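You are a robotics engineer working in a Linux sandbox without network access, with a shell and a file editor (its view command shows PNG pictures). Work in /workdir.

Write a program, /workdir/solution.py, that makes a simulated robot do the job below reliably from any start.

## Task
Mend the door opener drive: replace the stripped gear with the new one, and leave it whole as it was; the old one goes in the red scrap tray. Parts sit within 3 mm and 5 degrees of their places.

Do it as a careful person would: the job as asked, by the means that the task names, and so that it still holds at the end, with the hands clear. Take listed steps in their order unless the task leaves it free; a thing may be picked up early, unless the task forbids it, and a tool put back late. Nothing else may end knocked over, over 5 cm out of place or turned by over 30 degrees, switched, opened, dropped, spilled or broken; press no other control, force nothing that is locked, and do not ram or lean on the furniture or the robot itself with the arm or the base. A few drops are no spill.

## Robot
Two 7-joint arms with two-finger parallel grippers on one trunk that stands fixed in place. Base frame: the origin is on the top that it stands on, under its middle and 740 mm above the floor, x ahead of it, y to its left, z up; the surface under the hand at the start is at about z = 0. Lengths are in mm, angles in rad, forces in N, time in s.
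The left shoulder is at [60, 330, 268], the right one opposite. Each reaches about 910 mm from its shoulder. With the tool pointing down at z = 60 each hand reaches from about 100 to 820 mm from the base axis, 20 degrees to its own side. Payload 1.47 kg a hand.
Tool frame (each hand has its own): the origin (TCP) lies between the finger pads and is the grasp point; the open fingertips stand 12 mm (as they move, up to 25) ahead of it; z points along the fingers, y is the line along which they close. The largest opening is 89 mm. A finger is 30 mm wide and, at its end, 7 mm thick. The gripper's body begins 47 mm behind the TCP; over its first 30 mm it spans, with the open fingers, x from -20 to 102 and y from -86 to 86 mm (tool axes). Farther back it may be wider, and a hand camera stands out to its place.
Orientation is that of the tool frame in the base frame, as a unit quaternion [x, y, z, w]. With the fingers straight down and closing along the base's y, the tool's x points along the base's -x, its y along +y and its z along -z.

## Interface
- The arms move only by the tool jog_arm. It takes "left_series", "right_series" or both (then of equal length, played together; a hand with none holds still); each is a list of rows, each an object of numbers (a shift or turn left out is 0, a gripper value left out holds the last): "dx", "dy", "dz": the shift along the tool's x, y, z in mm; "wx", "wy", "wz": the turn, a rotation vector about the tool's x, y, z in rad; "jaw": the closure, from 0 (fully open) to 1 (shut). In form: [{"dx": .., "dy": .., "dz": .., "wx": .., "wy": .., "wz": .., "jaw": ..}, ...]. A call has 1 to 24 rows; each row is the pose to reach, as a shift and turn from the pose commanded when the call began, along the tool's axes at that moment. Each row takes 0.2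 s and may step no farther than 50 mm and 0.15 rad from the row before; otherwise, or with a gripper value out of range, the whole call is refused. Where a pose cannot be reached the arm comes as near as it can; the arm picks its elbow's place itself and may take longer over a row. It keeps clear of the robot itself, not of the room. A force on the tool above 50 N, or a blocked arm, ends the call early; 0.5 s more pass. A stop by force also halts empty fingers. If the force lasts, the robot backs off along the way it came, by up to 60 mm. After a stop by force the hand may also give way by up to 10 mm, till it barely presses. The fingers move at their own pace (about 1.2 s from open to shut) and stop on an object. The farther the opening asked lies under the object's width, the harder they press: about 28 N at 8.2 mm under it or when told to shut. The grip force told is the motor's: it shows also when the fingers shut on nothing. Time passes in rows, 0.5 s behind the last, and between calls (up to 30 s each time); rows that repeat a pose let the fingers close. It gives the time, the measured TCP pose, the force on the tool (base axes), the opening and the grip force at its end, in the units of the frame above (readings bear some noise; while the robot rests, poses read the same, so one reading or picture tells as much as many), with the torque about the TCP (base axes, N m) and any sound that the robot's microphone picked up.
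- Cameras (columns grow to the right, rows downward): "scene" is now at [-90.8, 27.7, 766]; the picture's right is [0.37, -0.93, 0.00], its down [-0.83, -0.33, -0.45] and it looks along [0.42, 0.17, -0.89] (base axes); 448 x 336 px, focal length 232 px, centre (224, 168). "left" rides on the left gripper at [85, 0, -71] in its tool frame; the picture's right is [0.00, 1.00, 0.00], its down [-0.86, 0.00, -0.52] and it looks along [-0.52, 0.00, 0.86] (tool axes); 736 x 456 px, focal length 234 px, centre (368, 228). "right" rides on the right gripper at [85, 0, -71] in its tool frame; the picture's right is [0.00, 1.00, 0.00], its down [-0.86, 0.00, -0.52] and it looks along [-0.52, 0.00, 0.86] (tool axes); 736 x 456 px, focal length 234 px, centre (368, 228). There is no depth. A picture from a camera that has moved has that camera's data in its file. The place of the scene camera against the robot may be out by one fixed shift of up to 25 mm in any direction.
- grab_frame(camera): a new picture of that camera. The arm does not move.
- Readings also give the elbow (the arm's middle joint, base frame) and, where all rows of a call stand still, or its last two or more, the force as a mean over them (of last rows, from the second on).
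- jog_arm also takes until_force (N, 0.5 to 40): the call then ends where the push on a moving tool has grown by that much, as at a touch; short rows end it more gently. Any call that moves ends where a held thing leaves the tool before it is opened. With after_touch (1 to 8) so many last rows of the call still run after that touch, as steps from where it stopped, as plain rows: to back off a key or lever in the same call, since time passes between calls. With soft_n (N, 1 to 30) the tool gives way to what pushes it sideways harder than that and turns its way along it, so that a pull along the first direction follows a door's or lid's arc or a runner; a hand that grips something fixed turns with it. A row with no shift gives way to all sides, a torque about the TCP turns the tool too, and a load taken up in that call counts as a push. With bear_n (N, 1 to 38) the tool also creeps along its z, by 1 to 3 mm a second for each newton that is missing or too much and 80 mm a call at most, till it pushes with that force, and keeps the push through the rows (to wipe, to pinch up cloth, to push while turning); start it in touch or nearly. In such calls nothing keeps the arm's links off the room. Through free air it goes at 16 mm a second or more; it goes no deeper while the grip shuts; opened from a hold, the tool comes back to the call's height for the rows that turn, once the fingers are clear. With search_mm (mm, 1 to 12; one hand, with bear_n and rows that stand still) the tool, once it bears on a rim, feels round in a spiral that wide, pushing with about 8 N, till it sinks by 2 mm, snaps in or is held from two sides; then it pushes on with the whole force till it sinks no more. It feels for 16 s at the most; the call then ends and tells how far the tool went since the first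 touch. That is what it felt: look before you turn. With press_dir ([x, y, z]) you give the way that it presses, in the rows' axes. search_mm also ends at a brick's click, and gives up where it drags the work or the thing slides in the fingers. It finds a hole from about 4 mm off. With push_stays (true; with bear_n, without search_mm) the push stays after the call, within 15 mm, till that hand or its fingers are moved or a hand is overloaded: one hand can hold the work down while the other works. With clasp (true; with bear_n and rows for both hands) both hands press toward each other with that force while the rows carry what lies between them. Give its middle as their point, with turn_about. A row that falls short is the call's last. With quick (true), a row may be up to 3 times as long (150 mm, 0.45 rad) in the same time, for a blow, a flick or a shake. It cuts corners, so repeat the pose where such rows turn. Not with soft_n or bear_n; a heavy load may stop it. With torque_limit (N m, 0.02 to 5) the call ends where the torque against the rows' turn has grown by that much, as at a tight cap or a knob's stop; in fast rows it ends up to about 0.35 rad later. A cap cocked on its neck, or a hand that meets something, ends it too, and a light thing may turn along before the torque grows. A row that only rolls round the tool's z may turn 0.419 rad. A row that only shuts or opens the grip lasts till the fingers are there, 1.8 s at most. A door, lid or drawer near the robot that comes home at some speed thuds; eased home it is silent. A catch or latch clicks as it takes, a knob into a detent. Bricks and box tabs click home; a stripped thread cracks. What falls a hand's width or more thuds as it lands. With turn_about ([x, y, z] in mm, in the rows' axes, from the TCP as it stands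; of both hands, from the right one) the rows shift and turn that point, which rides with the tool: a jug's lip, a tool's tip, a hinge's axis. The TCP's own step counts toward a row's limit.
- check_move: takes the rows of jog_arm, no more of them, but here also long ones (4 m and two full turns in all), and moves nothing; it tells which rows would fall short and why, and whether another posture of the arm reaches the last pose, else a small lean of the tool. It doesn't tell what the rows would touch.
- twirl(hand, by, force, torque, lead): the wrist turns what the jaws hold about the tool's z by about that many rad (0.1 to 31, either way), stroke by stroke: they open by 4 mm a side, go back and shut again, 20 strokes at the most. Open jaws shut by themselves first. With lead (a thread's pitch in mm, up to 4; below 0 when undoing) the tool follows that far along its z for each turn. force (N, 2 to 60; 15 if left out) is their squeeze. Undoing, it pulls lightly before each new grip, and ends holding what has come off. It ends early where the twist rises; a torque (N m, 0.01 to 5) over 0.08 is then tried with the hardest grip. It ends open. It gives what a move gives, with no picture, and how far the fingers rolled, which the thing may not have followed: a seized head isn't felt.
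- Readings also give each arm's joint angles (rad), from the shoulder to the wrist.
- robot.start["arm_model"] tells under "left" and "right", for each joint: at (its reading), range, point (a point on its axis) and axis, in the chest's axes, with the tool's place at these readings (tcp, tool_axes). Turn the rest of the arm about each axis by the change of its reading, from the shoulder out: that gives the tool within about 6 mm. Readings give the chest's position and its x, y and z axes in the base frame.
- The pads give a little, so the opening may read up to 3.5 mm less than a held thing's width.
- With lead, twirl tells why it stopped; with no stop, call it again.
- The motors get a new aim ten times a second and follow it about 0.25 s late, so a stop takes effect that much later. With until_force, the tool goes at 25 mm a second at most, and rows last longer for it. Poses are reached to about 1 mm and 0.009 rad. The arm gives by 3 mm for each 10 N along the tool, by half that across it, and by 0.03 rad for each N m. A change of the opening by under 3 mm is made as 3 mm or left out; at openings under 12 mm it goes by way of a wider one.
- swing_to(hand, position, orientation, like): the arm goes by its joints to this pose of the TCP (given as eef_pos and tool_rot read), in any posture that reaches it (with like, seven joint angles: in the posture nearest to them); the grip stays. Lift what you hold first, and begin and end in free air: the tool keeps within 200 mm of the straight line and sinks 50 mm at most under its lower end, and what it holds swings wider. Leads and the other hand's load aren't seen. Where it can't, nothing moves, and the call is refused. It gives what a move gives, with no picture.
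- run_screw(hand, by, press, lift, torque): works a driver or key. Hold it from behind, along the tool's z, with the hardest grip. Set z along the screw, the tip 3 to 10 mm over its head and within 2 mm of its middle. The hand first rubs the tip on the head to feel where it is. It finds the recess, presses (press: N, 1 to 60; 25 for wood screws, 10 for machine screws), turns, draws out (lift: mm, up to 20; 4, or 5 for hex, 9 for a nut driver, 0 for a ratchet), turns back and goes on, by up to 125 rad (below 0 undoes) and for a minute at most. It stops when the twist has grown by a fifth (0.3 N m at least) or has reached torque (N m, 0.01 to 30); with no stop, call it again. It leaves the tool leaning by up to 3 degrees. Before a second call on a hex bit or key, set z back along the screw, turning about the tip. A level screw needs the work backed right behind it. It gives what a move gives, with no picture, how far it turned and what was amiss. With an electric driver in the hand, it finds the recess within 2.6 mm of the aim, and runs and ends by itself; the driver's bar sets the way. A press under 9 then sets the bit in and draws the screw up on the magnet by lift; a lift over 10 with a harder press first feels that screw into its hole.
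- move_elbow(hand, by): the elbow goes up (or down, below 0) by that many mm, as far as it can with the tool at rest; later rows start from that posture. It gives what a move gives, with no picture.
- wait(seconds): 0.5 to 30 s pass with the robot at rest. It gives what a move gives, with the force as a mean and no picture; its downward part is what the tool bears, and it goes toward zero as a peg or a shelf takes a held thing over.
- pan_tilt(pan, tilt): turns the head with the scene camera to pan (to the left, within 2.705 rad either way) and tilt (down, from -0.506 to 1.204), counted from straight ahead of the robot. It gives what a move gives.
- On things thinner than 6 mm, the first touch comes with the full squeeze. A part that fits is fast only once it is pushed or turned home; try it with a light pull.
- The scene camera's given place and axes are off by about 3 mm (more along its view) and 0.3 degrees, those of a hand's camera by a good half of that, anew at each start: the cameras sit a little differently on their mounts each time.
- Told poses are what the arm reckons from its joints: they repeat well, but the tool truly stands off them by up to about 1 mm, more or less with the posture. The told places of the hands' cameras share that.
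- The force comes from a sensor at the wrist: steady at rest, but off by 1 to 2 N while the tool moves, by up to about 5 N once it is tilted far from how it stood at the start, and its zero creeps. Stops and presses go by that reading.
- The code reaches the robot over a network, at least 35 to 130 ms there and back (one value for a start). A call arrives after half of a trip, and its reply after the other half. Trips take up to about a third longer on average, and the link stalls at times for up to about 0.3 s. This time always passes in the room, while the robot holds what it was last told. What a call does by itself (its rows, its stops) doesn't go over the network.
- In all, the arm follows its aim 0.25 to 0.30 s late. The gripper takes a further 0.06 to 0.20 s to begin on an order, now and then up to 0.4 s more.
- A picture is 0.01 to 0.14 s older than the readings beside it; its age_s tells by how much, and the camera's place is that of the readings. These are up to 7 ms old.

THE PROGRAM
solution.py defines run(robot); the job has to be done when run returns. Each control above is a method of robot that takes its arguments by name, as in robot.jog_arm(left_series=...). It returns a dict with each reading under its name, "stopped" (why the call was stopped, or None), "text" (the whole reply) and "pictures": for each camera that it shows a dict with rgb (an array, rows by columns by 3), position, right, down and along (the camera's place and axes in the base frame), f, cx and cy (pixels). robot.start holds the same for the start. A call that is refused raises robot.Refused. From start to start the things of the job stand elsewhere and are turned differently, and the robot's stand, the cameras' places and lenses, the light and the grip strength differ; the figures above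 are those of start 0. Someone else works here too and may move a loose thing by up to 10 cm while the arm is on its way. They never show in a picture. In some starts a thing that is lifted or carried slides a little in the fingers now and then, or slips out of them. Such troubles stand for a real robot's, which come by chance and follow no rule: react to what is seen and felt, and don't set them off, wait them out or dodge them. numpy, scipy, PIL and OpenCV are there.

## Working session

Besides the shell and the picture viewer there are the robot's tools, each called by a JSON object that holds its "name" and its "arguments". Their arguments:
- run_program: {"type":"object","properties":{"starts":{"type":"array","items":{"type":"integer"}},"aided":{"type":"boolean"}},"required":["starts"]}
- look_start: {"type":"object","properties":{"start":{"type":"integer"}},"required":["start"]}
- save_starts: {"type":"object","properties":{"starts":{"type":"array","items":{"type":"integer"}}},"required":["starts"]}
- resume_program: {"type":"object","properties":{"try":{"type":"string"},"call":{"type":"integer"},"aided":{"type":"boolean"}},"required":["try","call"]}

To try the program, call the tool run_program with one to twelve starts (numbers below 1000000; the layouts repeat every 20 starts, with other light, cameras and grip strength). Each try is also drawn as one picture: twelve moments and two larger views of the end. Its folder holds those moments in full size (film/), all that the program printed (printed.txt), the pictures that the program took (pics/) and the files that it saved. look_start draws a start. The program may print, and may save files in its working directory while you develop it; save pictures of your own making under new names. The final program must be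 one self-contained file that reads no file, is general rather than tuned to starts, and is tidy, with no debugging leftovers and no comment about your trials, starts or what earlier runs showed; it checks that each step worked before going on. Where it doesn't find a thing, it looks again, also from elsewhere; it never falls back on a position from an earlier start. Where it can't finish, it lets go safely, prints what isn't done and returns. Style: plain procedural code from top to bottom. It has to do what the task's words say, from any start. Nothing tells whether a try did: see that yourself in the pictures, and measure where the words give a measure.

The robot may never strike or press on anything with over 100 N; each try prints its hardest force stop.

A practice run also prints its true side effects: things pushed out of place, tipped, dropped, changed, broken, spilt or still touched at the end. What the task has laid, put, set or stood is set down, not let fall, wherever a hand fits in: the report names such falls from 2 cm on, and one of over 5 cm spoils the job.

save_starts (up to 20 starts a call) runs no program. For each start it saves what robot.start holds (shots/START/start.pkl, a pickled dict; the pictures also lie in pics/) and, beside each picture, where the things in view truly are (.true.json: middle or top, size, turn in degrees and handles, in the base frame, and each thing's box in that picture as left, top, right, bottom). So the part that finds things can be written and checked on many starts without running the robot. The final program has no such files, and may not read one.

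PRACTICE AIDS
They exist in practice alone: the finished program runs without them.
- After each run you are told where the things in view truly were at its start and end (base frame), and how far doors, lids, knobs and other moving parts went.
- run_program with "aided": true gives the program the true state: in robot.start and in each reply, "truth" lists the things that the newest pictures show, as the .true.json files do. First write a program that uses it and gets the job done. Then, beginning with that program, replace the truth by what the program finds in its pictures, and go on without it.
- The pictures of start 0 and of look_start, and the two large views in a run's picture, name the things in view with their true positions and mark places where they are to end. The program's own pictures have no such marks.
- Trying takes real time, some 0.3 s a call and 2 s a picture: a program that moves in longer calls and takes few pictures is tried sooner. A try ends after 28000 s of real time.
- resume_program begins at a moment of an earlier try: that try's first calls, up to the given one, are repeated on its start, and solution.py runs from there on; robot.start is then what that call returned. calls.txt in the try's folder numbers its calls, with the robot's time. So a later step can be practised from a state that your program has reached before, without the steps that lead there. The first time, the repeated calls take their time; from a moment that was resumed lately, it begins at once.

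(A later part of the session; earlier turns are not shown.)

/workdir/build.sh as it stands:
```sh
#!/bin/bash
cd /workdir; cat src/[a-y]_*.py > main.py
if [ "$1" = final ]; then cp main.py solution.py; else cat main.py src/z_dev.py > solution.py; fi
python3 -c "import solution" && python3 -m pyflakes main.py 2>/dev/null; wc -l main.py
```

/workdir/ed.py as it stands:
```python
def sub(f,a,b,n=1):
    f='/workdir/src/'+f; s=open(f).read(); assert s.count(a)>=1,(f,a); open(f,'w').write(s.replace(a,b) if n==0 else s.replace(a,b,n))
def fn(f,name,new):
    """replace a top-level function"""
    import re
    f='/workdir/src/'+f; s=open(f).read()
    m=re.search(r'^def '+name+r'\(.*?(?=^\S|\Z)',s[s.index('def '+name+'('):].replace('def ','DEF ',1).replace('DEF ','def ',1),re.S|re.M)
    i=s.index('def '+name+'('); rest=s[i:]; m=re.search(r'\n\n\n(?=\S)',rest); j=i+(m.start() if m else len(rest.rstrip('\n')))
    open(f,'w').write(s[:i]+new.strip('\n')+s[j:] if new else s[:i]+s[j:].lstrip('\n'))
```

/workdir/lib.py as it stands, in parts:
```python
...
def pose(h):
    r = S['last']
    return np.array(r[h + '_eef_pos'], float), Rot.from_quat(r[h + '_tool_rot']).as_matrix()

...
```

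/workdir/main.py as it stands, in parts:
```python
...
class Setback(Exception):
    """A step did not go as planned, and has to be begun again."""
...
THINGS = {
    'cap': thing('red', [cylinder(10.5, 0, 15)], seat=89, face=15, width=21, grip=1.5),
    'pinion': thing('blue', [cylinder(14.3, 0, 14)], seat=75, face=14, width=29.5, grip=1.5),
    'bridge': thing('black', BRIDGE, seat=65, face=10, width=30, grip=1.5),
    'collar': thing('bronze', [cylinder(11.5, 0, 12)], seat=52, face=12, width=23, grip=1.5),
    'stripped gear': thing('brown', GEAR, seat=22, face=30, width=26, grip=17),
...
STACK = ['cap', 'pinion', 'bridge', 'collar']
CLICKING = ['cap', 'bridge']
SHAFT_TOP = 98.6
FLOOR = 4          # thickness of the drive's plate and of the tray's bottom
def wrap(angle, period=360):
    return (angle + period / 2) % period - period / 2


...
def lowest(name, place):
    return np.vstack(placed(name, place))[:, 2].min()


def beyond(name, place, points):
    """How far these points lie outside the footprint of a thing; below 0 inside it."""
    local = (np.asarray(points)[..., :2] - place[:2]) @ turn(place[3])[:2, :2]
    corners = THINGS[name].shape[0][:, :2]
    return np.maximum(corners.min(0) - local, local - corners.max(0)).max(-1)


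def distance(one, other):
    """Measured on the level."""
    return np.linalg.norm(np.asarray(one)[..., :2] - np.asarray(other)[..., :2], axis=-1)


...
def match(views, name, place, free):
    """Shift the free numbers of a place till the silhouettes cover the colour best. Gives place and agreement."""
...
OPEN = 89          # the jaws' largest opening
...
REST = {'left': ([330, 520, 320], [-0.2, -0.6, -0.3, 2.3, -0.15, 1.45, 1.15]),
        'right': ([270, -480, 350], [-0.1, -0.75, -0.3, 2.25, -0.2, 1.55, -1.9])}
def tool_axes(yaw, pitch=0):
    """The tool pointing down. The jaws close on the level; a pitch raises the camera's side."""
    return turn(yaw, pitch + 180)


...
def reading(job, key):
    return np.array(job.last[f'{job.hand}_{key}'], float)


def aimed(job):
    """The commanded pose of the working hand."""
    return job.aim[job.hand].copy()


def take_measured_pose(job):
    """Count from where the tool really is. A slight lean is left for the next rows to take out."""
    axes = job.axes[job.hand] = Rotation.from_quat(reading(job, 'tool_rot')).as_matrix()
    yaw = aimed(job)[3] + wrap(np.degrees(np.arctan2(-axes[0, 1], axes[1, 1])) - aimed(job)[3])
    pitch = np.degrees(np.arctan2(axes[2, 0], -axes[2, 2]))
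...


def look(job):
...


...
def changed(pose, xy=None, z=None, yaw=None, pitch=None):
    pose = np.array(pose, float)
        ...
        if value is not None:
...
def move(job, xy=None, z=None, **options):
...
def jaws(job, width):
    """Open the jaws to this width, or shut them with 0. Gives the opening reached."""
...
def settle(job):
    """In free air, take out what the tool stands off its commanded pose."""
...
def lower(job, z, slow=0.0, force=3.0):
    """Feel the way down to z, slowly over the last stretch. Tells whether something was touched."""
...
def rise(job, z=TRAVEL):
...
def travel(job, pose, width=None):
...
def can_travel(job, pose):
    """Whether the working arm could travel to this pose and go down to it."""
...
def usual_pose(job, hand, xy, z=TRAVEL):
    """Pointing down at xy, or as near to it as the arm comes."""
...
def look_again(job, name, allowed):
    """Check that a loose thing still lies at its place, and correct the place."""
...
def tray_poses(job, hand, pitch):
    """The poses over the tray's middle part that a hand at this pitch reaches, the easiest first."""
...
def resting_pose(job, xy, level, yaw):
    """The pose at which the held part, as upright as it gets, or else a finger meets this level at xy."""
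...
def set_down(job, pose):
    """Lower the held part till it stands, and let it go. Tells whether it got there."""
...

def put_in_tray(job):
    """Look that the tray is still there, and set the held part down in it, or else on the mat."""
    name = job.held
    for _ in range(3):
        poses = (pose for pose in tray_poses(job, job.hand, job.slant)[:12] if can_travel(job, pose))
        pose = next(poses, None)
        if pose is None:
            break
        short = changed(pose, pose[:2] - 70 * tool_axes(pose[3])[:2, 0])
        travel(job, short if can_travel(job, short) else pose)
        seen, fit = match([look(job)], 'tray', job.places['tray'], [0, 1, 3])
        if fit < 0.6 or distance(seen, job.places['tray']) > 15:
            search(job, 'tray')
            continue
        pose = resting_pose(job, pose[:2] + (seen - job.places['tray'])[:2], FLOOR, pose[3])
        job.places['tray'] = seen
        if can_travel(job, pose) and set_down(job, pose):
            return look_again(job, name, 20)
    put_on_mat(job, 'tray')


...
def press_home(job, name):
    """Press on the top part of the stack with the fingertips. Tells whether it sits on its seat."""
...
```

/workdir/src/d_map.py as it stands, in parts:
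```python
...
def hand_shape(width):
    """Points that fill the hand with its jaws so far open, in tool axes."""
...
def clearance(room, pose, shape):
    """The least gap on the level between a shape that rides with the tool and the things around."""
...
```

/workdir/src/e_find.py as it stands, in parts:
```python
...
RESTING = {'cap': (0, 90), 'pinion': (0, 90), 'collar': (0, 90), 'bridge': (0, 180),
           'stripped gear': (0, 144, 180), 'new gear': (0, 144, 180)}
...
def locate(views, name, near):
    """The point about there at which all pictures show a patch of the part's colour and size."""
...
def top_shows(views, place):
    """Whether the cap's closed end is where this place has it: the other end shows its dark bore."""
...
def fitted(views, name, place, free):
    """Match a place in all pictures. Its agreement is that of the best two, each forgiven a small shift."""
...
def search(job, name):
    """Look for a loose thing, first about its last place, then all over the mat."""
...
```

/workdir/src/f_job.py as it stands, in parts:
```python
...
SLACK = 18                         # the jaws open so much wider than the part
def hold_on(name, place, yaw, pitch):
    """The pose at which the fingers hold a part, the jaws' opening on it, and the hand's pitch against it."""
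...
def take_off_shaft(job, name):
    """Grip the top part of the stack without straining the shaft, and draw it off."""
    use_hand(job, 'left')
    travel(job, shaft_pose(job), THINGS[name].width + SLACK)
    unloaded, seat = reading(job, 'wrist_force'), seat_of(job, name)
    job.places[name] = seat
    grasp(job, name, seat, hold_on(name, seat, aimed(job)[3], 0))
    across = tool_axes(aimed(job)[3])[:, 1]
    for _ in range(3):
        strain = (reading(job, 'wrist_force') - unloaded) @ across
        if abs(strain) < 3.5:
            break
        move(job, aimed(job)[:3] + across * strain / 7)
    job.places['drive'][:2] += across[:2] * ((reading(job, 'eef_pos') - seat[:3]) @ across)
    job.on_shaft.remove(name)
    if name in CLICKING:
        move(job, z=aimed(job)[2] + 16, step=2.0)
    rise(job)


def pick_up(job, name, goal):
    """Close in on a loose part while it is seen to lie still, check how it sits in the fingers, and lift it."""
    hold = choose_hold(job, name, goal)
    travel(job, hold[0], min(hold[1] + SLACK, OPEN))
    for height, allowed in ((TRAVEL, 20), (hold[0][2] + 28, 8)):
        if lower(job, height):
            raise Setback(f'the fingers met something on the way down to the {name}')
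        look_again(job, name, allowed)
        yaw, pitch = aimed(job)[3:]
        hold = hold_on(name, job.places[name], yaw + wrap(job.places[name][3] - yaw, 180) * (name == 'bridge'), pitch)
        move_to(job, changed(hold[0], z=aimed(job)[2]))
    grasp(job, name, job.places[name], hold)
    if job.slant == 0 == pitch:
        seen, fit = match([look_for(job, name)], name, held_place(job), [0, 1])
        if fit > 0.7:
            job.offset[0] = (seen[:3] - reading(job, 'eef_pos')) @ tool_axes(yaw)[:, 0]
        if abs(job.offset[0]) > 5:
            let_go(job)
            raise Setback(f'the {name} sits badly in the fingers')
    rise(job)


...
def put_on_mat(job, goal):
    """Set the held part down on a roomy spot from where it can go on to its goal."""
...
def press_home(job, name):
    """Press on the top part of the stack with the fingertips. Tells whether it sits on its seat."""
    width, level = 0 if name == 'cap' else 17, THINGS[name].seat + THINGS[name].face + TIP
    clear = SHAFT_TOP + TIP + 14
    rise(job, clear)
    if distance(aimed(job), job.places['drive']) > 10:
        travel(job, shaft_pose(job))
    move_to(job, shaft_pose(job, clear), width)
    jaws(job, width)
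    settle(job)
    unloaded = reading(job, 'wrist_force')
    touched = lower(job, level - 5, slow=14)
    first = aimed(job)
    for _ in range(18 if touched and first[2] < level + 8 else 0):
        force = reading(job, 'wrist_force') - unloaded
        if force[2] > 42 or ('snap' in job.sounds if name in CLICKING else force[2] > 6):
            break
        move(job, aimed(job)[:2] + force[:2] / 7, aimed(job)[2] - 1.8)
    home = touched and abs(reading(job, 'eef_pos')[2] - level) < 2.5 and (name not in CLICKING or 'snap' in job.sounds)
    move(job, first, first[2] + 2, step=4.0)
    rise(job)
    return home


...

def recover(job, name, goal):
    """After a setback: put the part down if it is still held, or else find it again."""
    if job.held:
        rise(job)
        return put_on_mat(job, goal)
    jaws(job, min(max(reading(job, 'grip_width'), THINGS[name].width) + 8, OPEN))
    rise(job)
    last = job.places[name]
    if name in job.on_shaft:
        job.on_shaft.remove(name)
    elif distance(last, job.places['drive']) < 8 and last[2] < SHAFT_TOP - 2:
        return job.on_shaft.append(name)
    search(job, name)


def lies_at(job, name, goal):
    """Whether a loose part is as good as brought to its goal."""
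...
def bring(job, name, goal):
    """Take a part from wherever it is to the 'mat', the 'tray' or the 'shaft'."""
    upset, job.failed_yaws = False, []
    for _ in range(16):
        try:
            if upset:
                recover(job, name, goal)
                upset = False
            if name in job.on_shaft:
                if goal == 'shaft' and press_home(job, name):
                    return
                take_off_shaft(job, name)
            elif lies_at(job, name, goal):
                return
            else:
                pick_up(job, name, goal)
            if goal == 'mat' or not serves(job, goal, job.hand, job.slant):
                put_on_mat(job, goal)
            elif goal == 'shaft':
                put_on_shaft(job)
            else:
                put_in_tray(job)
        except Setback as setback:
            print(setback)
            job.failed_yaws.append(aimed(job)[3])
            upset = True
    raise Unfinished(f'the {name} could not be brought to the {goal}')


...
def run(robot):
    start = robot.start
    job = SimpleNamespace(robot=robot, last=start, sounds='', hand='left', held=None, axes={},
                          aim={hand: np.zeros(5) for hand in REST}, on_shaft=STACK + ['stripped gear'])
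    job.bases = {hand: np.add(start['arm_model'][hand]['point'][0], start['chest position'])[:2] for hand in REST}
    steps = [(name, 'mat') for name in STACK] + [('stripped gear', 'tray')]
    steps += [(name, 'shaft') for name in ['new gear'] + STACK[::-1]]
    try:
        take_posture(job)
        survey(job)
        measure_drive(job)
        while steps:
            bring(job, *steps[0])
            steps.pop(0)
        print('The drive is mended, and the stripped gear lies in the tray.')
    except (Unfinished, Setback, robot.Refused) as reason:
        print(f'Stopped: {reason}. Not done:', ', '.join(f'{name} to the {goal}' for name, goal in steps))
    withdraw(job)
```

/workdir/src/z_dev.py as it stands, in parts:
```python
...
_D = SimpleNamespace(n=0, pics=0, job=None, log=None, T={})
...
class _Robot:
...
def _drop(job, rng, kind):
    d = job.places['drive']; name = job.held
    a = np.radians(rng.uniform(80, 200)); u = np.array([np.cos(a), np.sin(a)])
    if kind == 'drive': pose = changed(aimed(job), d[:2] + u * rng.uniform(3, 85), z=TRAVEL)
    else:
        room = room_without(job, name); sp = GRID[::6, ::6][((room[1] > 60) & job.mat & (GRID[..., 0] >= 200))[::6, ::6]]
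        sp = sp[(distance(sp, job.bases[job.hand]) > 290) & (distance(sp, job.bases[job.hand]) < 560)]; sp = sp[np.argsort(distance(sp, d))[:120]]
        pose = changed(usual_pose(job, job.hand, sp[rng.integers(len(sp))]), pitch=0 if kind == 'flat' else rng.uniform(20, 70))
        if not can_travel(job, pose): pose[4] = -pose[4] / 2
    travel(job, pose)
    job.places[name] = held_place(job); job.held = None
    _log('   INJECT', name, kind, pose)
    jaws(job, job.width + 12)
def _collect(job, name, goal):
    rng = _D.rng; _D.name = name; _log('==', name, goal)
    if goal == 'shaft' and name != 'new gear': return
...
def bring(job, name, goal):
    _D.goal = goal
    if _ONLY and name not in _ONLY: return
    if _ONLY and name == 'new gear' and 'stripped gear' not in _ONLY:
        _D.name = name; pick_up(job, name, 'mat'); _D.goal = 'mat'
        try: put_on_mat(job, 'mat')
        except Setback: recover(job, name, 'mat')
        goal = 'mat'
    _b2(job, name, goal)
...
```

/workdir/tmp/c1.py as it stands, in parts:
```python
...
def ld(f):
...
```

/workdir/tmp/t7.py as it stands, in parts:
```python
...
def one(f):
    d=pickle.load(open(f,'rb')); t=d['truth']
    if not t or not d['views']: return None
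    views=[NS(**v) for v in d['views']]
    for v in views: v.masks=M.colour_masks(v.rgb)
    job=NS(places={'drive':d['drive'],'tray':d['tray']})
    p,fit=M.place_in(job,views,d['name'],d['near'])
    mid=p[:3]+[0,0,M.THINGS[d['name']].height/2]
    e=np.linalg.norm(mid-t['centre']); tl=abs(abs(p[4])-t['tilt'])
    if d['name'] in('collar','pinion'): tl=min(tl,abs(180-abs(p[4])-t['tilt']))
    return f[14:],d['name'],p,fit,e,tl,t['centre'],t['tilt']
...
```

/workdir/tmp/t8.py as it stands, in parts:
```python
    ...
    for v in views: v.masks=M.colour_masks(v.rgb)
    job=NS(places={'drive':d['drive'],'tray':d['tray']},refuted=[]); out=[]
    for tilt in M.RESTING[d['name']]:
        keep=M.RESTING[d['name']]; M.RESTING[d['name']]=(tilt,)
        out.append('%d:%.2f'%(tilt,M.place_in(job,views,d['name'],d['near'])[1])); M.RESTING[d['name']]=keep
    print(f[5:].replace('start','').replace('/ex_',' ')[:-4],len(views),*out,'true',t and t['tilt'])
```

```bash
cd /workdir && python3 - <<'E'
from ed import sub, fn
fn('e_find.py','place_in','''
def doubt(job, name, tilt):
    """What speaks against a tilt: parts mostly land upright, and a grip that failed tells against its tilt."""
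    if tilt == 0 or 'gear' in name:
        return 0.045 * (tilt != 0) + 0.08 * sum((tilt == 0) == (abs(failed) < 60) for failed in job.failed_tilts)
    return 0.01


def place_in(job, views, name, near):
    """The place of a part that may lie in any way, and how well it agrees with these pictures."""
    middle = locate(views, name, near) - [0, 0, THINGS[name].height / 2]
    if name == 'bridge':
        middle = match(views, name, [*middle, near[3], 0], [0, 1, 3])[0][:3]
    off_drive = beyond('drive', job.places['drive'], middle)
    level = FLOOR * (min(off_drive, beyond('tray', job.places['tray'], middle)) < 0)
    found = []
    for tilt in RESTING[name]:
        round_ = tilt % 180 == 0 and name != 'bridge'
        for yaw in [near[3]] if round_ else near[3] + np.arange(0, 360 if tilt % 90 else 180, 45):
            z = level - lowest(name, np.array([0, 0, 0, 0, tilt]))
            place, fit = fitted(views, name, [*middle[:2], z, yaw, tilt], [0, 1] if round_ else [0, 1, 3])
            found.append((fit - doubt(job, name, tilt), place, fit))
            if off_drive < THINGS[name].half[0]:
                place, fit = fitted(views, name, [*middle, yaw, tilt], [0, 1, 2] if round_ else [0, 1, 2, 3, 4])
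                found.append((fit - doubt(job, name, tilt) - (0.04 if round_ else 0.07), place, fit - 0.04))
    _, place, fit = max(found, key=lambda entry: entry[0])
    if name == 'cap' and not top_shows(views, place):
        place[4] += 180
    place[4] = wrap(place[4])
    return place, fit
''')
sub('e_find.py','''    """What speaks against a tilt: parts mostly land upright, and a grip that failed tells against its tilt."""
    if tilt == 0 or 'gear' in name:
        return 0.045 * (tilt != 0) + 0.08 * sum((tilt == 0) == (abs(failed) < 60) for failed in job.failed_tilts)
    return 0.01
''','''    """What speaks against a tilt. A gear's outline hardly tells which side is up, so failed grips count too."""
    if 'gear' not in name:
        return 0.01 * (tilt != 0)
    return 0.045 * (tilt != 0) + 0.08 * sum((tilt == 0) == (abs(failed) < 60) for failed in job.failed_tilts)
''')
fn('f_job.py','grasp','''
def grasp(job, name, hold):
    """Go down on a part that lies below the hand, and shut the jaws on it."""
    place, (pose, width, slant) = job.places[name], hold
    settle(job)
    blocked = lower(job, pose[2], slow=6, force=4.0) and reading(job, 'eef_pos')[2] > pose[2] + 3.5
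    if blocked or abs(jaws(job, 0) - width) > 3:
        jaws(job, min(width + SLACK, OPEN))
        job.failed_tilts.append(place[4])
        raise Setback(f'the fingers met something over the {name}' if blocked else f'the jaws missed the {name}')
    job.held, job.width, job.slant, job.failed_tilts = name, width, slant, []
    job.offset = tool_axes(*pose[3:]).T @ (place[:3] + [0, 0, THINGS[name].height / 2] - reading(job, 'eef_pos'))
    job.offset[1] = 0
''')
sub('f_job.py',"grasp(job, name, seat, hold_on(","grasp(job, name, hold_on(")
sub('f_job.py',"grasp(job, name, job.places[name], hold)","grasp(job, name, hold)")
sub('f_job.py',"    upset, job.failed_yaws = False, []","    upset, job.failed_yaws, job.failed_tilts = False, [], []")
sub('f_job.py',"""    unloaded = reading(job, 'wrist_force')
    touched = lower(job, level - 5, slow=14)
""","""    unloaded, heard_before, job.sounds = reading(job, 'wrist_force'), job.sounds, ''
    touched = lower(job, level - 5, slow=14)
""")
sub('f_job.py',"""    home = touched and abs(reading(job, 'eef_pos')[2] - level) < 2.5 and (name not in CLICKING or 'snap' in job.sounds)
""","""    proud = reading(job, 'eef_pos')[2] - level
    home = touched and abs(proud) < 2.5 and (name not in CLICKING or proud < 1.3 and 'snap' in heard_before + job.sounds)
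""")
fn('f_job.py','recover','''
def recover(job, name, goal):
    """After a setback: put the part down if it is still held, and find out where and how it lies."""
    if job.held:
        rise(job)
        put_on_mat(job, goal)
    else:
        jaws(job, min(max(reading(job, 'grip_width'), THINGS[name].width) + 8, OPEN))
        rise(job)
    last = job.places[name]
    if name in job.on_shaft:
        job.on_shaft.remove(name)
    elif distance(last, job.places['drive']) < 8 and last[2] < SHAFT_TOP - 2:
        return job.on_shaft.append(name)
    search(job, name)
''')
E
sed -i "s/job=NS(places={'drive':d\['drive'\],'tray':d\['tray'\]})/job=NS(places={'drive':d['drive'],'tray':d['tray']},failed_tilts=[])/" tmp/t7.py; sed -i 's/refuted=/failed_tilts=/' tmp/t8.py; sed -i "/if r\[1\]=='bridge'/d; /^    for r in R:$/d" tmp/t7.py
./build.sh; OMP_NUM_THREADS=1 python3 tmp/t7.py 015 016 017 019 020; grep -n "^23[89] \|^24[01] " runs/020_start69/calls.txt | cut -c1-200
```

```text
1090 main.py
90 cases 6 off
015_start1/ex_bridge_104.pkl [362.   25.5   4.   56.8   0. ] fit 0.39 err 62.7 true [300.0, 34.0, 12.0] 5
015_start2/ex_cap_043.pkl [299.  317.4  40.1   0.    0. ] fit 0.67 err 2.5 true [298.0, 319.0, 46.0] 90
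015_start6/ex_collar_130.pkl [382.7  -7.2   4.    0.    0. ] fit 0.52 err 51.2 true [375.0, 32.0, 42.0] 0
015_start8/ex_newgear_204.pkl [113.9 234.    4.8 395.3 144. ] fit 0.23 err 6.2 true [110.0, 234.0, 15.0] 0
015_start9/ex_cap_043.pkl [131.  326.9   3.   55.2  90. ] fit 0.60 err 5.0 true [136.0, 327.0, 10.0] 90
017_start2/ex_cap_142.pkl [375.  616.    3.   -5.5  90. ] fit 0.90 err 2.5 true [375.0, 616.0, 8.0] 180
238:238 387.3 s jog_arm
239:239 387.5 s grab_frame
240:240 388.9 s jog_arm
241:241 389.9 s jog_arm
```

```bash
cd /workdir && cat > tmp/tail69.py <<'E'
def run(robot):
    _D.log = open('log.txt', 'w'); _D.aided = True; _D.name='cap'
    robot = _Robot(robot); start = robot.start
    job = SimpleNamespace(robot=robot, last=start, sounds='snap', hand='left', held=None, axes={}, aim={hand: np.array([0,0,0,-90.,0]) for hand in REST})
    job.bases = {'left': np.array([60., 330]), 'right': np.array([60., -330])}
    job.places = {'drive': np.array([330.2, 300.4, 0, -90, 0])}; _D.job = job
    take_measured_pose(job); look(job)
    print(press_home(job, 'cap')); look(job)
    print(open('log.txt').read())
E
cat main.py src/z_dev.py tmp/tail69.py > solution.py
```

```text
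(no output)
```

{"name": "resume_program", "arguments": {"try": "020_start69", "call": 240, "aided": true}}

```text
start 69: the program ran to its end; ended at 409 s after 21 calls; force stops 0; side effects: none; picture: runs/021_start69/film.png
truly, at the start (base frame, mm): new gear middle [303.0, 529.0, 15.0], turned -7.0 degrees; blue limit pinion middle [330.0, 300.0, 82.0], turned -90.0 degrees; bearing bridge middle [330.0, 300.0, 75.0], turned -90.0 degrees; red shaft cap middle [330.0, 300.0, 97.0], turned -90.0 degrees; stripped gear middle [330.0, 300.0, 37.0], turned -90.0 degrees; scrap tray top [177.0, -9.0, 4.0], turned -76.0 degrees; leaflet middle [595.0, 320.0, 133.0], turned -92.0 degrees; red scrap tray middle [177.0, -9.0, 13.0], turned -76.0 degrees; hinge middle [647.0, -232.0, 4.0], turned -60.0 degrees
truly, at the end (base frame, mm): new gear middle [330.0, 300.0, 37.0], turned -11.0 degrees; blue limit pinion middle [330.0, 300.0, 82.0], turned -90.0 degrees; bearing bridge middle [330.0, 300.0, 75.0], turned -90.0 degrees; red shaft cap middle [330.0, 300.0, 98.0], turned -90.0 degrees; stripped gear middle [178.0, -9.0, 19.0], turned -111.0 degrees; scrap tray top [177.0, -9.0, 4.0], turned -76.0 degrees; leaflet middle [595.0, 320.0, 133.0], turned -92.0 degrees; red scrap tray middle [177.0, -9.0, 13.0], turned -76.0 degrees
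True
1 PIC  true [330.0, 300.0, 98.0] [91.0, 106.0] tilt 0 yaw -90.0  
2 390.1 rise<press_home l [330.1 300.4 137.5] F [-0.3  0.  -0.5] w 39.2  
3 391.5 press_home l [330.1 300.4 137.4] F [-0.3  0.  -0.5] w 0.0  
4 392.4 jaws<press_home l [330.1 300.4 137.4] F [-0.4  0.  -0.5] w 0.0  
5 394.3 lower<press_home l [330.8 300.6 129.9] F [-0.6  0.   0.6] w 0.0 TOUCH 
6 395.2 press_home l [330.9 300.6 129.8] F [-2.5  0.2  4.4] w 0.0  
7 396.0 press_home l [331.  300.6 129.8] F [-4.1  0.4  7.3] w 0.0  
8 396.9 press_home l [331.  300.7 129.7] F [-3.7 -1.  10.7] w 0.0  
9 397.7 press_home l [331.  300.7 129.7] F [-6.1 -1.2 15.6] w 0.0  
10 398.6 press_home l [331.  300.6 129.6] F [-6.8  0.3 19.4] w 0.0  
11 399.4 press_home l [330.9 300.6 129.6] F [-5.7  1.7 20.4] w 0.0  
12 400.3 press_home l [330.8 300.5 129.6] F [-6.3  3.3 24.2] w 0.0  
13 401.2 press_home l [330.9 300.6 129.5] F [-7.9  0.6 28.5] w 0.0  
14 402.0 press_home l [330.8 300.6 129.5] F [-8.5  1.9 32.2] w 0.0  
15 402.9 press_home l [330.7 300.6 129.5] F [-8.2  0.2 35.4] w 0.0  
16 403.7 press_home l [330.6 300.6 129.5] F [-7.   1.5 36.6] w 0.0  
17 404.6 press_home l [330.5 300.6 129.4] F [-6.4  0.1 39.8] w 0.0  
18 405.4 press_home l [330.4 300.6 129.4] F [-6.3  1.2 43.5] w 0.0  
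19 407.4 press_home l [330.6 300.6 131.9] F [ 0.  -0.2 -0.5] w 0.0  
20 408.5 rise<press_home l [330.3 300.8 151.9] F [-0.1  0.2 -0.7] w 0.0  
   home True
21 PIC  true [330.0, 300.0, 98.0] [91.0, 106.0] tilt 0 yaw -90.0
```

```bash
cd /workdir && python3 - <<'E'
s=open('tmp/tail69.py').read()
s=s.replace("    print(press_home(job, 'cap')); look(job)\n","""    job.width=21; jaws(job,0)
    for _ in range(9): move(job, z=aimed(job)[2]+1.5)
    look(job)
""")
open('tmp/tail69b.py','w').write(s)
E
cat main.py src/z_dev.py tmp/tail69b.py > solution.py
```

```text
(no output)
```

{"name": "resume_program", "arguments": {"try": "020_start69", "call": 240, "aided": true}}

```text
start 69: the program ran to its end; ended at 398 s after 12 calls; force stops 0; side effects: gear keeper is still touched; picture: runs/022_start69/film.png
truly, at the start (base frame, mm): new gear middle [303.0, 529.0, 15.0], turned -7.0 degrees; blue limit pinion middle [330.0, 300.0, 82.0], turned -90.0 degrees; bearing bridge middle [330.0, 300.0, 75.0], turned -90.0 degrees; red shaft cap middle [330.0, 300.0, 97.0], turned -90.0 degrees; stripped gear middle [330.0, 300.0, 37.0], turned -90.0 degrees; scrap tray top [177.0, -9.0, 4.0], turned -76.0 degrees; leaflet middle [595.0, 320.0, 133.0], turned -92.0 degrees; red scrap tray middle [177.0, -9.0, 13.0], turned -76.0 degrees; hinge middle [647.0, -232.0, 4.0], turned -60.0 degrees
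truly, at the end (base frame, mm): new gear middle [330.0, 300.0, 37.0], turned -11.0 degrees; blue limit pinion middle [330.0, 300.0, 82.0], turned -90.0 degrees; bearing bridge middle [330.0, 300.0, 75.0], turned -90.0 degrees; red shaft cap middle [331.0, 300.0, 111.0], turned -90.0 degrees; stripped gear middle [178.0, -9.0, 19.0], turned -111.0 degrees; scrap tray top [177.0, -9.0, 4.0], turned -76.0 degrees; leaflet middle [595.0, 320.0, 133.0], turned -92.0 degrees; red scrap tray middle [177.0, -9.0, 13.0], turned -76.0 degrees
1 PIC  true [330.0, 300.0, 98.0] [91.0, 106.0] tilt 0 yaw -90.0  
2 390.4 jaws l [330.2 300.4 116. ] F [-0.2 -0.3 -0.5] w 20.8  
3 391.3  l [330.2 300.4 116. ] F [ 1.1 -0.1 -3.1] w 20.8  
4 392.1  l [330.1 300.4 116.1] F [ 3.6 -0.4 -8.4] w 20.8  
5 393.0  l [330.1 300.4 116.1] F [  5.3  -0.5 -11. ] w 20.8  
6 393.9  l [330.1 300.4 116.1] F [  8.   -1.  -16.2] w 20.8  
7 394.7  l [330.1 300.4 116.1] F [  9.3  -1.  -18.9] w 20.8  
8 395.5  l [331.  300.9 125.6] F [-0.2  0.  -0.5] w 20.8  pop
9 396.4  l [329.9 300.4 126.3] F [-0.4 -0.2 -0.8] w 20.8  
10 397.2  l [330.6 300.8 128.3] F [ 0.   0.1 -0.8] w 20.8  
11 398.1  l [330.7 300.5 129.3] F [-0.3 -0.1 -0.5] w 20.8  
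12 PIC  true [331.0, 300.0, 111.0] [104.0, 119.0] tilt 0 yaw -90.0
```

```bash
cd /workdir && python3 - <<'E'
from ed import sub, fn
fn('f_job.py','put_in_tray','''
def tray_stayed(job):
    """Look whether the tray still stands at its place; if not, find it anew."""
    seen, fit = match([look(job)], 'tray', job.places['tray'], [0, 1, 3])
    if fit > 0.55 and distance(seen, job.places['tray']) < 15:
        job.places['tray'] = seen
        return True
    search(job, 'tray')
    return False


def put_in_tray(job):
    """Set the held part down in the tray, or else on the mat."""
    name = job.held
    for _ in range(3):
        tray = job.places['tray']
        pose = next((pose for pose in tray_poses(job, job.hand, job.slant)[:12] if can_travel(job, pose)), None)
        if pose is None:
            break
        short = changed(pose, pose[:2] - 70 * tool_axes(pose[3])[:2, 0])
        travel(job, short if can_travel(job, short) else pose)
        if tray_stayed(job):
            pose = resting_pose(job, pose + job.places['tray'] - tray, FLOOR, pose[3])
            if can_travel(job, pose) and set_down(job, pose):
                look_again(job, name, 20)
                return tray_stayed(job)
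    put_on_mat(job, 'tray')
''')
sub('f_job.py',"""                look_again(job, name, 20)
                return tray_stayed(job)
""","""                tray_stayed(job)
                return look_again(job, name, 20)
""")
sub('f_job.py',"""    last = job.places[name]
    if name in job.on_shaft:
        job.on_shaft.remove(name)
    elif distance(last, job.places['drive']) < 8 and last[2] < SHAFT_TOP - 2:
""","""    if name in job.on_shaft:
        job.on_shaft.remove(name)
    elif distance(job.places[name], job.places['drive']) < 8:
""")
E
./build.sh; cat > tmp/t9.py <<'E'
import sys,re,glob,numpy as np
sys.path.insert(0,'/workdir'); sys.path.insert(0,'/workdir/tmp')
import main as M
from c1 import ld
out=[]
for f in sorted(glob.glob('runs/01[489]_start*/log.txt')+glob.glob('runs/020_start*/log.txt')):
    s=open(f).read(); m=re.search(r"'tray': array\(\[(.*?)\]",s); tray=np.array([float(x) for x in m.group(1).split(',')])
    i=s.find('== stripped gear'); j=s.find('== new gear')
    if i<0 or j<0: continue
    ns=re.findall(r'^(\d+) PIC (put_in_tray|look_for<look_again)',s[i:j],re.M)
    r=[]
    for n,k in ns[-2:]:
        v,d=ld(f.replace('log.txt','v%03d.pkl'%int(n))); p,fit=M.match([v],'tray',tray,[0,1,3]); r+=[fit,M.distance(p,tray)]
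    out.append(r)
print(np.round(np.percentile(np.array(out),[0,5,50,95,100],axis=0),2))
E
python3 tmp/t9.py
```

```text
1096 main.pyTraceback (most recent call last):
  File "/workdir/tmp/t9.py", line 15, in <module>
    print(np.round(np.percentile(np.array(out),[0,5,50,95,100],axis=0),2))
                                 ~~~~~~~~^^^^^
ValueError: setting an array element with a sequence. The requested array has an inhomogeneous shape after 1 dimensions. The detected shape was (33,) + inhomogeneous part.
```

```bash
cd /workdir && sed -i 's/^    out.append(r)/    if len(r)==4: out.append(r)/' tmp/t9.py && python3 tmp/t9.py
```

```text
[[ 0.76  0.36  0.96  0.12]
 [ 0.79  0.52  0.98  0.22]
 [ 0.97  1.87  0.99  1.66]
 [ 0.98  5.88  0.99  5.85]
 [ 0.98 11.54  0.99 10.69]]
```

```bash
cd /workdir && python3 - <<'E'
from ed import sub
sub('z_dev.py',"""        if not can_travel(job, pose): pose[4] = -pose[4] / 2
""","""        if kind == 'over':
            sp = sp[distance(sp, job.bases[job.hand]) > 400]
            for xy in sp[rng.permutation(len(sp))][:12]:
                v = xy - job.bases[job.hand]; pose = np.array([*xy, 160, np.degrees(np.arctan2(v[1], v[0])) - 180, 108])
                if clearance(room, pose, hand_shape(50)) > 10 and can_travel(job, pose): break
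        if not can_travel(job, pose): pose[4] = -pose[4] / 2
""")
sub('z_dev.py',"""    jaws(job, job.width + 12)
""","""    jaws(job, job.width + 12)
    if kind == 'over': move(job, z=230); travel(job, usual_pose(job, job.hand, job.places[name], 230))
""")
E
echo "drop:new_gear:mat:over only:new_gear" > mode.txt; sed -i "s/^        goal = 'mat'$/        goal = 'mat'; _D.name = name/" src/z_dev.py; ./build.sh
```

```text
1096 main.py
```

{"name": "run_program", "arguments": {"starts": [1,6,7,8], "aided": true}}

```text
start 1: the program crashed; ended at 23 s after 19 calls; force stops 0; side effects: none; picture: runs/023_start1/film.png
truly, at the start (base frame, mm): new gear middle [423.0, 243.0, 15.0], turned -30.0 degrees; blue limit pinion middle [380.0, 0.0, 82.0], turned -90.0 degrees; bearing bridge middle [380.0, 0.0, 75.0], turned -90.0 degrees; red shaft cap middle [380.0, 0.0, 97.0], turned -90.0 degrees; stripped gear middle [380.0, 0.0, 37.0], turned -90.0 degrees; scrap tray top [227.0, -231.0, 4.0], turned -76.0 degrees; red scrap tray middle [227.0, -231.0, 13.0], turned -76.0 degrees; leaflet middle [617.0, 37.0, 133.0], turned -88.0 degrees
truly, at the end (base frame, mm): new gear middle [423.0, 243.0, 15.0], turned -30.0 degrees; blue limit pinion middle [380.0, 0.0, 82.0], turned -90.0 degrees; bearing bridge middle [380.0, 0.0, 75.0], turned -90.0 degrees; red shaft cap middle [380.0, 0.0, 97.0], turned -90.0 degrees; stripped gear middle [380.0, 0.0, 37.0], turned -90.0 degrees; scrap tray top [227.0, -231.0, 4.0], turned -76.0 degrees; leaflet middle [617.0, 37.0, 133.0], turned -88.0 degrees; red scrap tray middle [227.0, -231.0, 13.0], turned -76.0 degrees
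Traceback (most recent call last):
  File "solution.py", line 1229, in run
    try: _run(_Robot(robot))
         ~~~~^^^^^^^^^^^^^^^
  File "solution.py", line 1091, in run
    bring(job, *steps[0])
    ~~~~~^^^^^^^^^^^^^^^^
  File "solution.py", line 1220, in bring
    _D.name = name; pick_up(job, name, 'mat'); _D.goal = 'mat'
                    ~~~~~~~^^^^^^^^^^^^^^^^^^
  File "solution.py", line 1140, in w
    try: r = f(job, *a, **k)
             ~^^^^^^^^^^^^^^
  File "solution.py", line 859, in pick_up
    hold = choose_hold(job, name, goal)
  File "solution.py", line 1140, in w
    try: r = f(job, *a, **k)
             ~^^^^^^^^^^^^^^
  File "solution.py", line 809, in choose_hold
    merit = roomy + handy + useful - 4 * sum(abs(yaw - failed) < 55 for failed in job.failed_yaws)
                                                                                  ^^^^^^^^^^^^^^^
AttributeError: 'types.SimpleNamespace' object has no attribute 'failed_yaws'

start 6: the program crashed; ended at 25 s after 19 calls; force stops 0; side effects: none; picture: runs/023_start6/film.png
truly, at the start (base frame, mm): new gear middle [489.0, 219.0, 15.0], turned -77.0 degrees; blue limit pinion middle [380.0, 0.0, 82.0], turned -90.0 degrees; bearing bridge middle [380.0, 0.0, 75.0], turned -90.0 degrees; red shaft cap middle [380.0, 0.0, 97.0], turned -90.0 degrees; stripped gear middle [380.0, 0.0, 37.0], turned -90.0 degrees; scrap tray top [228.0, -202.0, 4.0], turned -70.0 degrees; leaflet middle [656.0, -75.0, 133.0], turned -90.0 degrees; red scrap tray middle [228.0, -202.0, 13.0], turned -70.0 degrees
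truly, at the end (base frame, mm): new gear middle [489.0, 219.0, 15.0], turned -77.0 degrees; blue limit pinion middle [380.0, 0.0, 82.0], turned -90.0 degrees; bearing bridge middle [380.0, 0.0, 75.0], turned -90.0 degrees; red shaft cap middle [380.0, 0.0, 97.0], turned -90.0 degrees; stripped gear middle [380.0, 0.0, 37.0], turned -90.0 degrees; scrap tray top [228.0, -202.0, 4.0], turned -70.0 degrees; leaflet middle [656.0, -75.0, 133.0], turned -90.0 degrees; red scrap tray middle [228.0, -202.0, 13.0], turned -70.0 degrees
Traceback (most recent call last):
  File "solution.py", line 1229, in run
    try: _run(_Robot(robot))
         ~~~~^^^^^^^^^^^^^^^
  File "solution.py", line 1091, in run
    bring(job, *steps[0])
    ~~~~~^^^^^^^^^^^^^^^^
  File "solution.py", line 1220, in bring
    _D.name = name; pick_up(job, name, 'mat'); _D.goal = 'mat'
                    ~~~~~~~^^^^^^^^^^^^^^^^^^
  File "solution.py", line 1140, in w
    try: r = f(job, *a, **k)
             ~^^^^^^^^^^^^^^
  File "solution.py", line 859, in pick_up
    hold = choose_hold(job, name, goal)
  File "solution.py", line 1140, in w
    try: r = f(job, *a, **k)
             ~^^^^^^^^^^^^^^
  File "solution.py", line 809, in choose_hold
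    merit = roomy + handy + useful - 4 * sum(abs(yaw - failed) < 55 for failed in job.failed_yaws)
                                                                                  ^^^^^^^^^^^^^^^
AttributeError: 'types.SimpleNamespace' object has no attribute 'failed_yaws'

start 7: the program crashed; ended at 22 s after 19 calls; force stops 0; side effects: none; picture: runs/023_start7/film.png
truly, at the start (base frame, mm): new gear middle [425.0, 261.0, 15.0], turned -15.0 degrees; blue limit pinion middle [380.0, 0.0, 82.0], turned -90.0 degrees; bearing bridge middle [380.0, 0.0, 75.0], turned -90.0 degrees; red shaft cap middle [380.0, 0.0, 97.0], turned -90.0 degrees; stripped gear middle [380.0, 0.0, 37.0], turned -90.0 degrees; scrap tray top [186.0, -196.0, 4.0], turned -107.0 degrees; leaflet middle [606.0, 67.0, 133.0], turned -89.0 degrees; red scrap tray middle [186.0, -196.0, 13.0], turned -107.0 degrees
truly, at the end (base frame, mm): new gear middle [425.0, 261.0, 15.0], turned -15.0 degrees; blue limit pinion middle [380.0, 0.0, 82.0], turned -90.0 degrees; bearing bridge middle [380.0, 0.0, 75.0], turned -90.0 degrees; red shaft cap middle [380.0, 0.0, 97.0], turned -90.0 degrees; stripped gear middle [380.0, 0.0, 37.0], turned -90.0 degrees; scrap tray top [186.0, -196.0, 4.0], turned -107.0 degrees; leaflet middle [606.0, 67.0, 133.0], turned -89.0 degrees; red scrap tray middle [186.0, -196.0, 13.0], turned -107.0 degrees
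Traceback (most recent call last):
  File "solution.py", line 1229, in run
    try: _run(_Robot(robot))
         ~~~~^^^^^^^^^^^^^^^
  File "solution.py", line 1091, in run
    bring(job, *steps[0])
    ~~~~~^^^^^^^^^^^^^^^^
  File "solution.py", line 1220, in bring
    _D.name = name; pick_up(job, name, 'mat'); _D.goal = 'mat'
                    ~~~~~~~^^^^^^^^^^^^^^^^^^
  File "solution.py", line 1140, in w
    try: r = f(job, *a, **k)
             ~^^^^^^^^^^^^^^
  File "solution.py", line 859, in pick_up
    hold = choose_hold(job, name, goal)
  File "solution.py", line 1140, in w
    try: r = f(job, *a, **k)
             ~^^^^^^^^^^^^^^
  File "solution.py", line 809, in choose_hold
    merit = roomy + handy + useful - 4 * sum(abs(yaw - failed) < 55 for failed in job.failed_yaws)
                                                                                  ^^^^^^^^^^^^^^^
AttributeError: 'types.SimpleNamespace' object has no attribute 'failed_yaws'

start 8: the program crashed; ended at 22 s after 18 calls; force stops 0; side effects: none; picture: runs/023_start8/film.png
truly, at the start (base frame, mm): new gear middle [446.0, 272.0, 15.0], turned -134.0 degrees; blue limit pinion middle [380.0, 100.0, 82.0], turned -90.0 degrees; bearing bridge middle [380.0, 100.0, 75.0], turned -90.0 degrees; red shaft cap middle [380.0, 100.0, 97.0], turned -90.0 degrees; stripped gear middle [380.0, 100.0, 37.0], turned -90.0 degrees; scrap tray top [335.0, -248.0, 4.0], turned -114.0 degrees; red scrap tray middle [335.0, -248.0, 13.0], turned -114.0 degrees; leaflet middle [659.0, 122.0, 133.0], turned -88.0 degrees
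truly, at the end (base frame, mm): new gear middle [446.0, 272.0, 15.0], turned -134.0 degrees; blue limit pinion middle [380.0, 100.0, 82.0], turned -90.0 degrees; bearing bridge middle [380.0, 100.0, 75.0], turned -90.0 degrees; red shaft cap middle [380.0, 100.0, 97.0], turned -90.0 degrees; stripped gear middle [380.0, 100.0, 37.0], turned -90.0 degrees; scrap tray top [335.0, -248.0, 4.0], turned -114.0 degrees; leaflet middle [659.0, 122.0, 133.0], turned -88.0 degrees; red scrap tray middle [335.0, -248.0, 13.0], turned -114.0 degrees
Traceback (most recent call last):
  File "solution.py", line 1229, in run
    try: _run(_Robot(robot))
         ~~~~^^^^^^^^^^^^^^^
  File "solution.py", line 1091, in run
    bring(job, *steps[0])
    ~~~~~^^^^^^^^^^^^^^^^
  File "solution.py", line 1220, in bring
    _D.name = name; pick_up(job, name, 'mat'); _D.goal = 'mat'
                    ~~~~~~~^^^^^^^^^^^^^^^^^^
  File "solution.py", line 1140, in w
    try: r = f(job, *a, **k)
             ~^^^^^^^^^^^^^^
  File "solution.py", line 859, in pick_up
    hold = choose_hold(job, name, goal)
  File "solution.py", line 1140, in w
    try: r = f(job, *a, **k)
             ~^^^^^^^^^^^^^^
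  File "solution.py", line 809, in choose_hold
    merit = roomy + handy + useful - 4 * sum(abs(yaw - failed) < 55 for failed in job.failed_yaws)
                                                                                  ^^^^^^^^^^^^^^^
AttributeError: 'types.SimpleNamespace' object has no attribute 'failed_yaws'
```

```bash
cd /workdir && python3 - <<'E'
from ed import sub
sub('f_job.py',"""    job = SimpleNamespace(robot=robot, last=start, sounds='', hand='left', held=None, axes={},
                          aim={hand: np.zeros(5) for hand in REST}, on_shaft=STACK + ['stripped gear'])
    job.bases = {hand: np.add(start['arm_model'][hand]['point'][0], start['chest position'])[:2] for hand in REST}
""","""    job = SimpleNamespace(
        robot=robot, last=start, sounds='', hand='left',
        bases={hand: np.add(start['arm_model'][hand]['point'][0], start['chest position'])[:2] for hand in REST},
        aim={hand: np.zeros(5) for hand in REST}, axes={},      # each hand's commanded pose
        held=None, width=0, offset=None, slant=0,               # the part in the fingers, and how it sits there
        places={}, on_shaft=STACK + ['stripped gear'],
        mat=None, others=None,                                  # maps: bare mat, and the height of other things
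        failed_yaws=[], failed_tilts=[])                        # what went wrong with the part in hand
""")
E
./build.sh
```

```text
1101 main.py
```

{"name": "run_program", "arguments": {"starts": [1,6,7,8], "aided": true}}

```text
start 1: the program ran to its end; ended at 94 s after 64 calls; force stops 0; side effects: none; picture: runs/024_start1/film.png
truly, at the start (base frame, mm): new gear middle [423.0, 243.0, 15.0], turned -30.0 degrees; blue limit pinion middle [380.0, 0.0, 82.0], turned -90.0 degrees; bearing bridge middle [380.0, 0.0, 75.0], turned -90.0 degrees; red shaft cap middle [380.0, 0.0, 97.0], turned -90.0 degrees; stripped gear middle [380.0, 0.0, 37.0], turned -90.0 degrees; scrap tray top [227.0, -231.0, 4.0], turned -76.0 degrees; red scrap tray middle [227.0, -231.0, 13.0], turned -76.0 degrees; leaflet middle [617.0, 37.0, 133.0], turned -88.0 degrees
truly, at the end (base frame, mm): new gear middle [405.0, 174.0, 15.0], turned -41.0 degrees; blue limit pinion middle [380.0, 0.0, 82.0], turned -90.0 degrees; bearing bridge middle [380.0, 0.0, 75.0], turned -90.0 degrees; red shaft cap middle [380.0, 0.0, 97.0], turned -90.0 degrees; stripped gear middle [380.0, 0.0, 37.0], turned -90.0 degrees; scrap tray top [227.0, -231.0, 4.0], turned -76.0 degrees; leaflet middle [617.0, 37.0, 133.0], turned -88.0 degrees; red scrap tray middle [227.0, -231.0, 13.0], turned -76.0 degrees
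@36 The drive is mended, and the stripped gear lies in the tray.

start 6: the program ran to its end; ended at 75 s after 58 calls; force stops 0; side effects: none; picture: runs/024_start6/film.png
truly, at the start (base frame, mm): new gear middle [489.0, 219.0, 15.0], turned -77.0 degrees; blue limit pinion middle [380.0, 0.0, 82.0], turned -90.0 degrees; bearing bridge middle [380.0, 0.0, 75.0], turned -90.0 degrees; red shaft cap middle [380.0, 0.0, 97.0], turned -90.0 degrees; stripped gear middle [380.0, 0.0, 37.0], turned -90.0 degrees; scrap tray top [228.0, -202.0, 4.0], turned -70.0 degrees; leaflet middle [656.0, -75.0, 133.0], turned -90.0 degrees; red scrap tray middle [228.0, -202.0, 13.0], turned -70.0 degrees
truly, at the end (base frame, mm): new gear middle [627.0, 169.0, 15.0], turned 20.0 degrees; blue limit pinion middle [380.0, 0.0, 82.0], turned -90.0 degrees; bearing bridge middle [380.0, 0.0, 75.0], turned -90.0 degrees; red shaft cap middle [380.0, 0.0, 97.0], turned -90.0 degrees; stripped gear middle [380.0, 0.0, 37.0], turned -90.0 degrees; scrap tray top [228.0, -202.0, 4.0], turned -70.0 degrees; red scrap tray middle [228.0, -202.0, 13.0], turned -70.0 degrees
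@40 @57 Stopped: the new gear could not be found. Not done: new gear to the shaft, collar to the shaft, bridge to the shaft, pinion to the shaft, cap to the shaft

start 7: the program ran to its end; ended at 74 s after 61 calls; force stops 0; side effects: none; picture: runs/024_start7/film.png
truly, at the start (base frame, mm): new gear middle [425.0, 261.0, 15.0], turned -15.0 degrees; blue limit pinion middle [380.0, 0.0, 82.0], turned -90.0 degrees; bearing bridge middle [380.0, 0.0, 75.0], turned -90.0 degrees; red shaft cap middle [380.0, 0.0, 97.0], turned -90.0 degrees; stripped gear middle [380.0, 0.0, 37.0], turned -90.0 degrees; scrap tray top [186.0, -196.0, 4.0], turned -107.0 degrees; leaflet middle [606.0, 67.0, 133.0], turned -89.0 degrees; red scrap tray middle [186.0, -196.0, 13.0], turned -107.0 degrees
truly, at the end (base frame, mm): new gear middle [492.0, 132.0, 20.0], turned -125.0 degrees; blue limit pinion middle [380.0, 0.0, 82.0], turned -90.0 degrees; bearing bridge middle [380.0, 0.0, 75.0], turned -90.0 degrees; red shaft cap middle [380.0, 0.0, 97.0], turned -90.0 degrees; stripped gear middle [380.0, 0.0, 37.0], turned -90.0 degrees; scrap tray top [186.0, -196.0, 4.0], turned -107.0 degrees
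@41 @60 Stopped: the new gear could not be found. Not done: new gear to the shaft, collar to the shaft, bridge to the shaft, pinion to the shaft, cap to the shaft

start 8: the program ran to its end; ended at 64 s after 50 calls; force stops 0; side effects: none; picture: runs/024_start8/film.png
truly, at the start (base frame, mm): new gear middle [446.0, 272.0, 15.0], turned -134.0 degrees; blue limit pinion middle [380.0, 100.0, 82.0], turned -90.0 degrees; bearing bridge middle [380.0, 100.0, 75.0], turned -90.0 degrees; red shaft cap middle [380.0, 100.0, 97.0], turned -90.0 degrees; stripped gear middle [380.0, 100.0, 37.0], turned -90.0 degrees; scrap tray top [335.0, -248.0, 4.0], turned -114.0 degrees; red scrap tray middle [335.0, -248.0, 13.0], turned -114.0 degrees; leaflet middle [659.0, 122.0, 133.0], turned -88.0 degrees
truly, at the end (base frame, mm): new gear middle [449.0, 272.0, 15.0], turned -160.0 degrees; blue limit pinion middle [380.0, 100.0, 82.0], turned -90.0 degrees; bearing bridge middle [380.0, 100.0, 75.0], turned -90.0 degrees; red shaft cap middle [380.0, 100.0, 97.0], turned -90.0 degrees; stripped gear middle [380.0, 100.0, 37.0], turned -90.0 degrees; scrap tray top [335.0, -248.0, 4.0], turned -114.0 degrees; leaflet middle [659.0, 122.0, 133.0], turned -88.0 degrees; red scrap tray middle [335.0, -248.0, 13.0], turned -114.0 degrees
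@33 The drive is mended, and the stripped gear lies in the tray.
```

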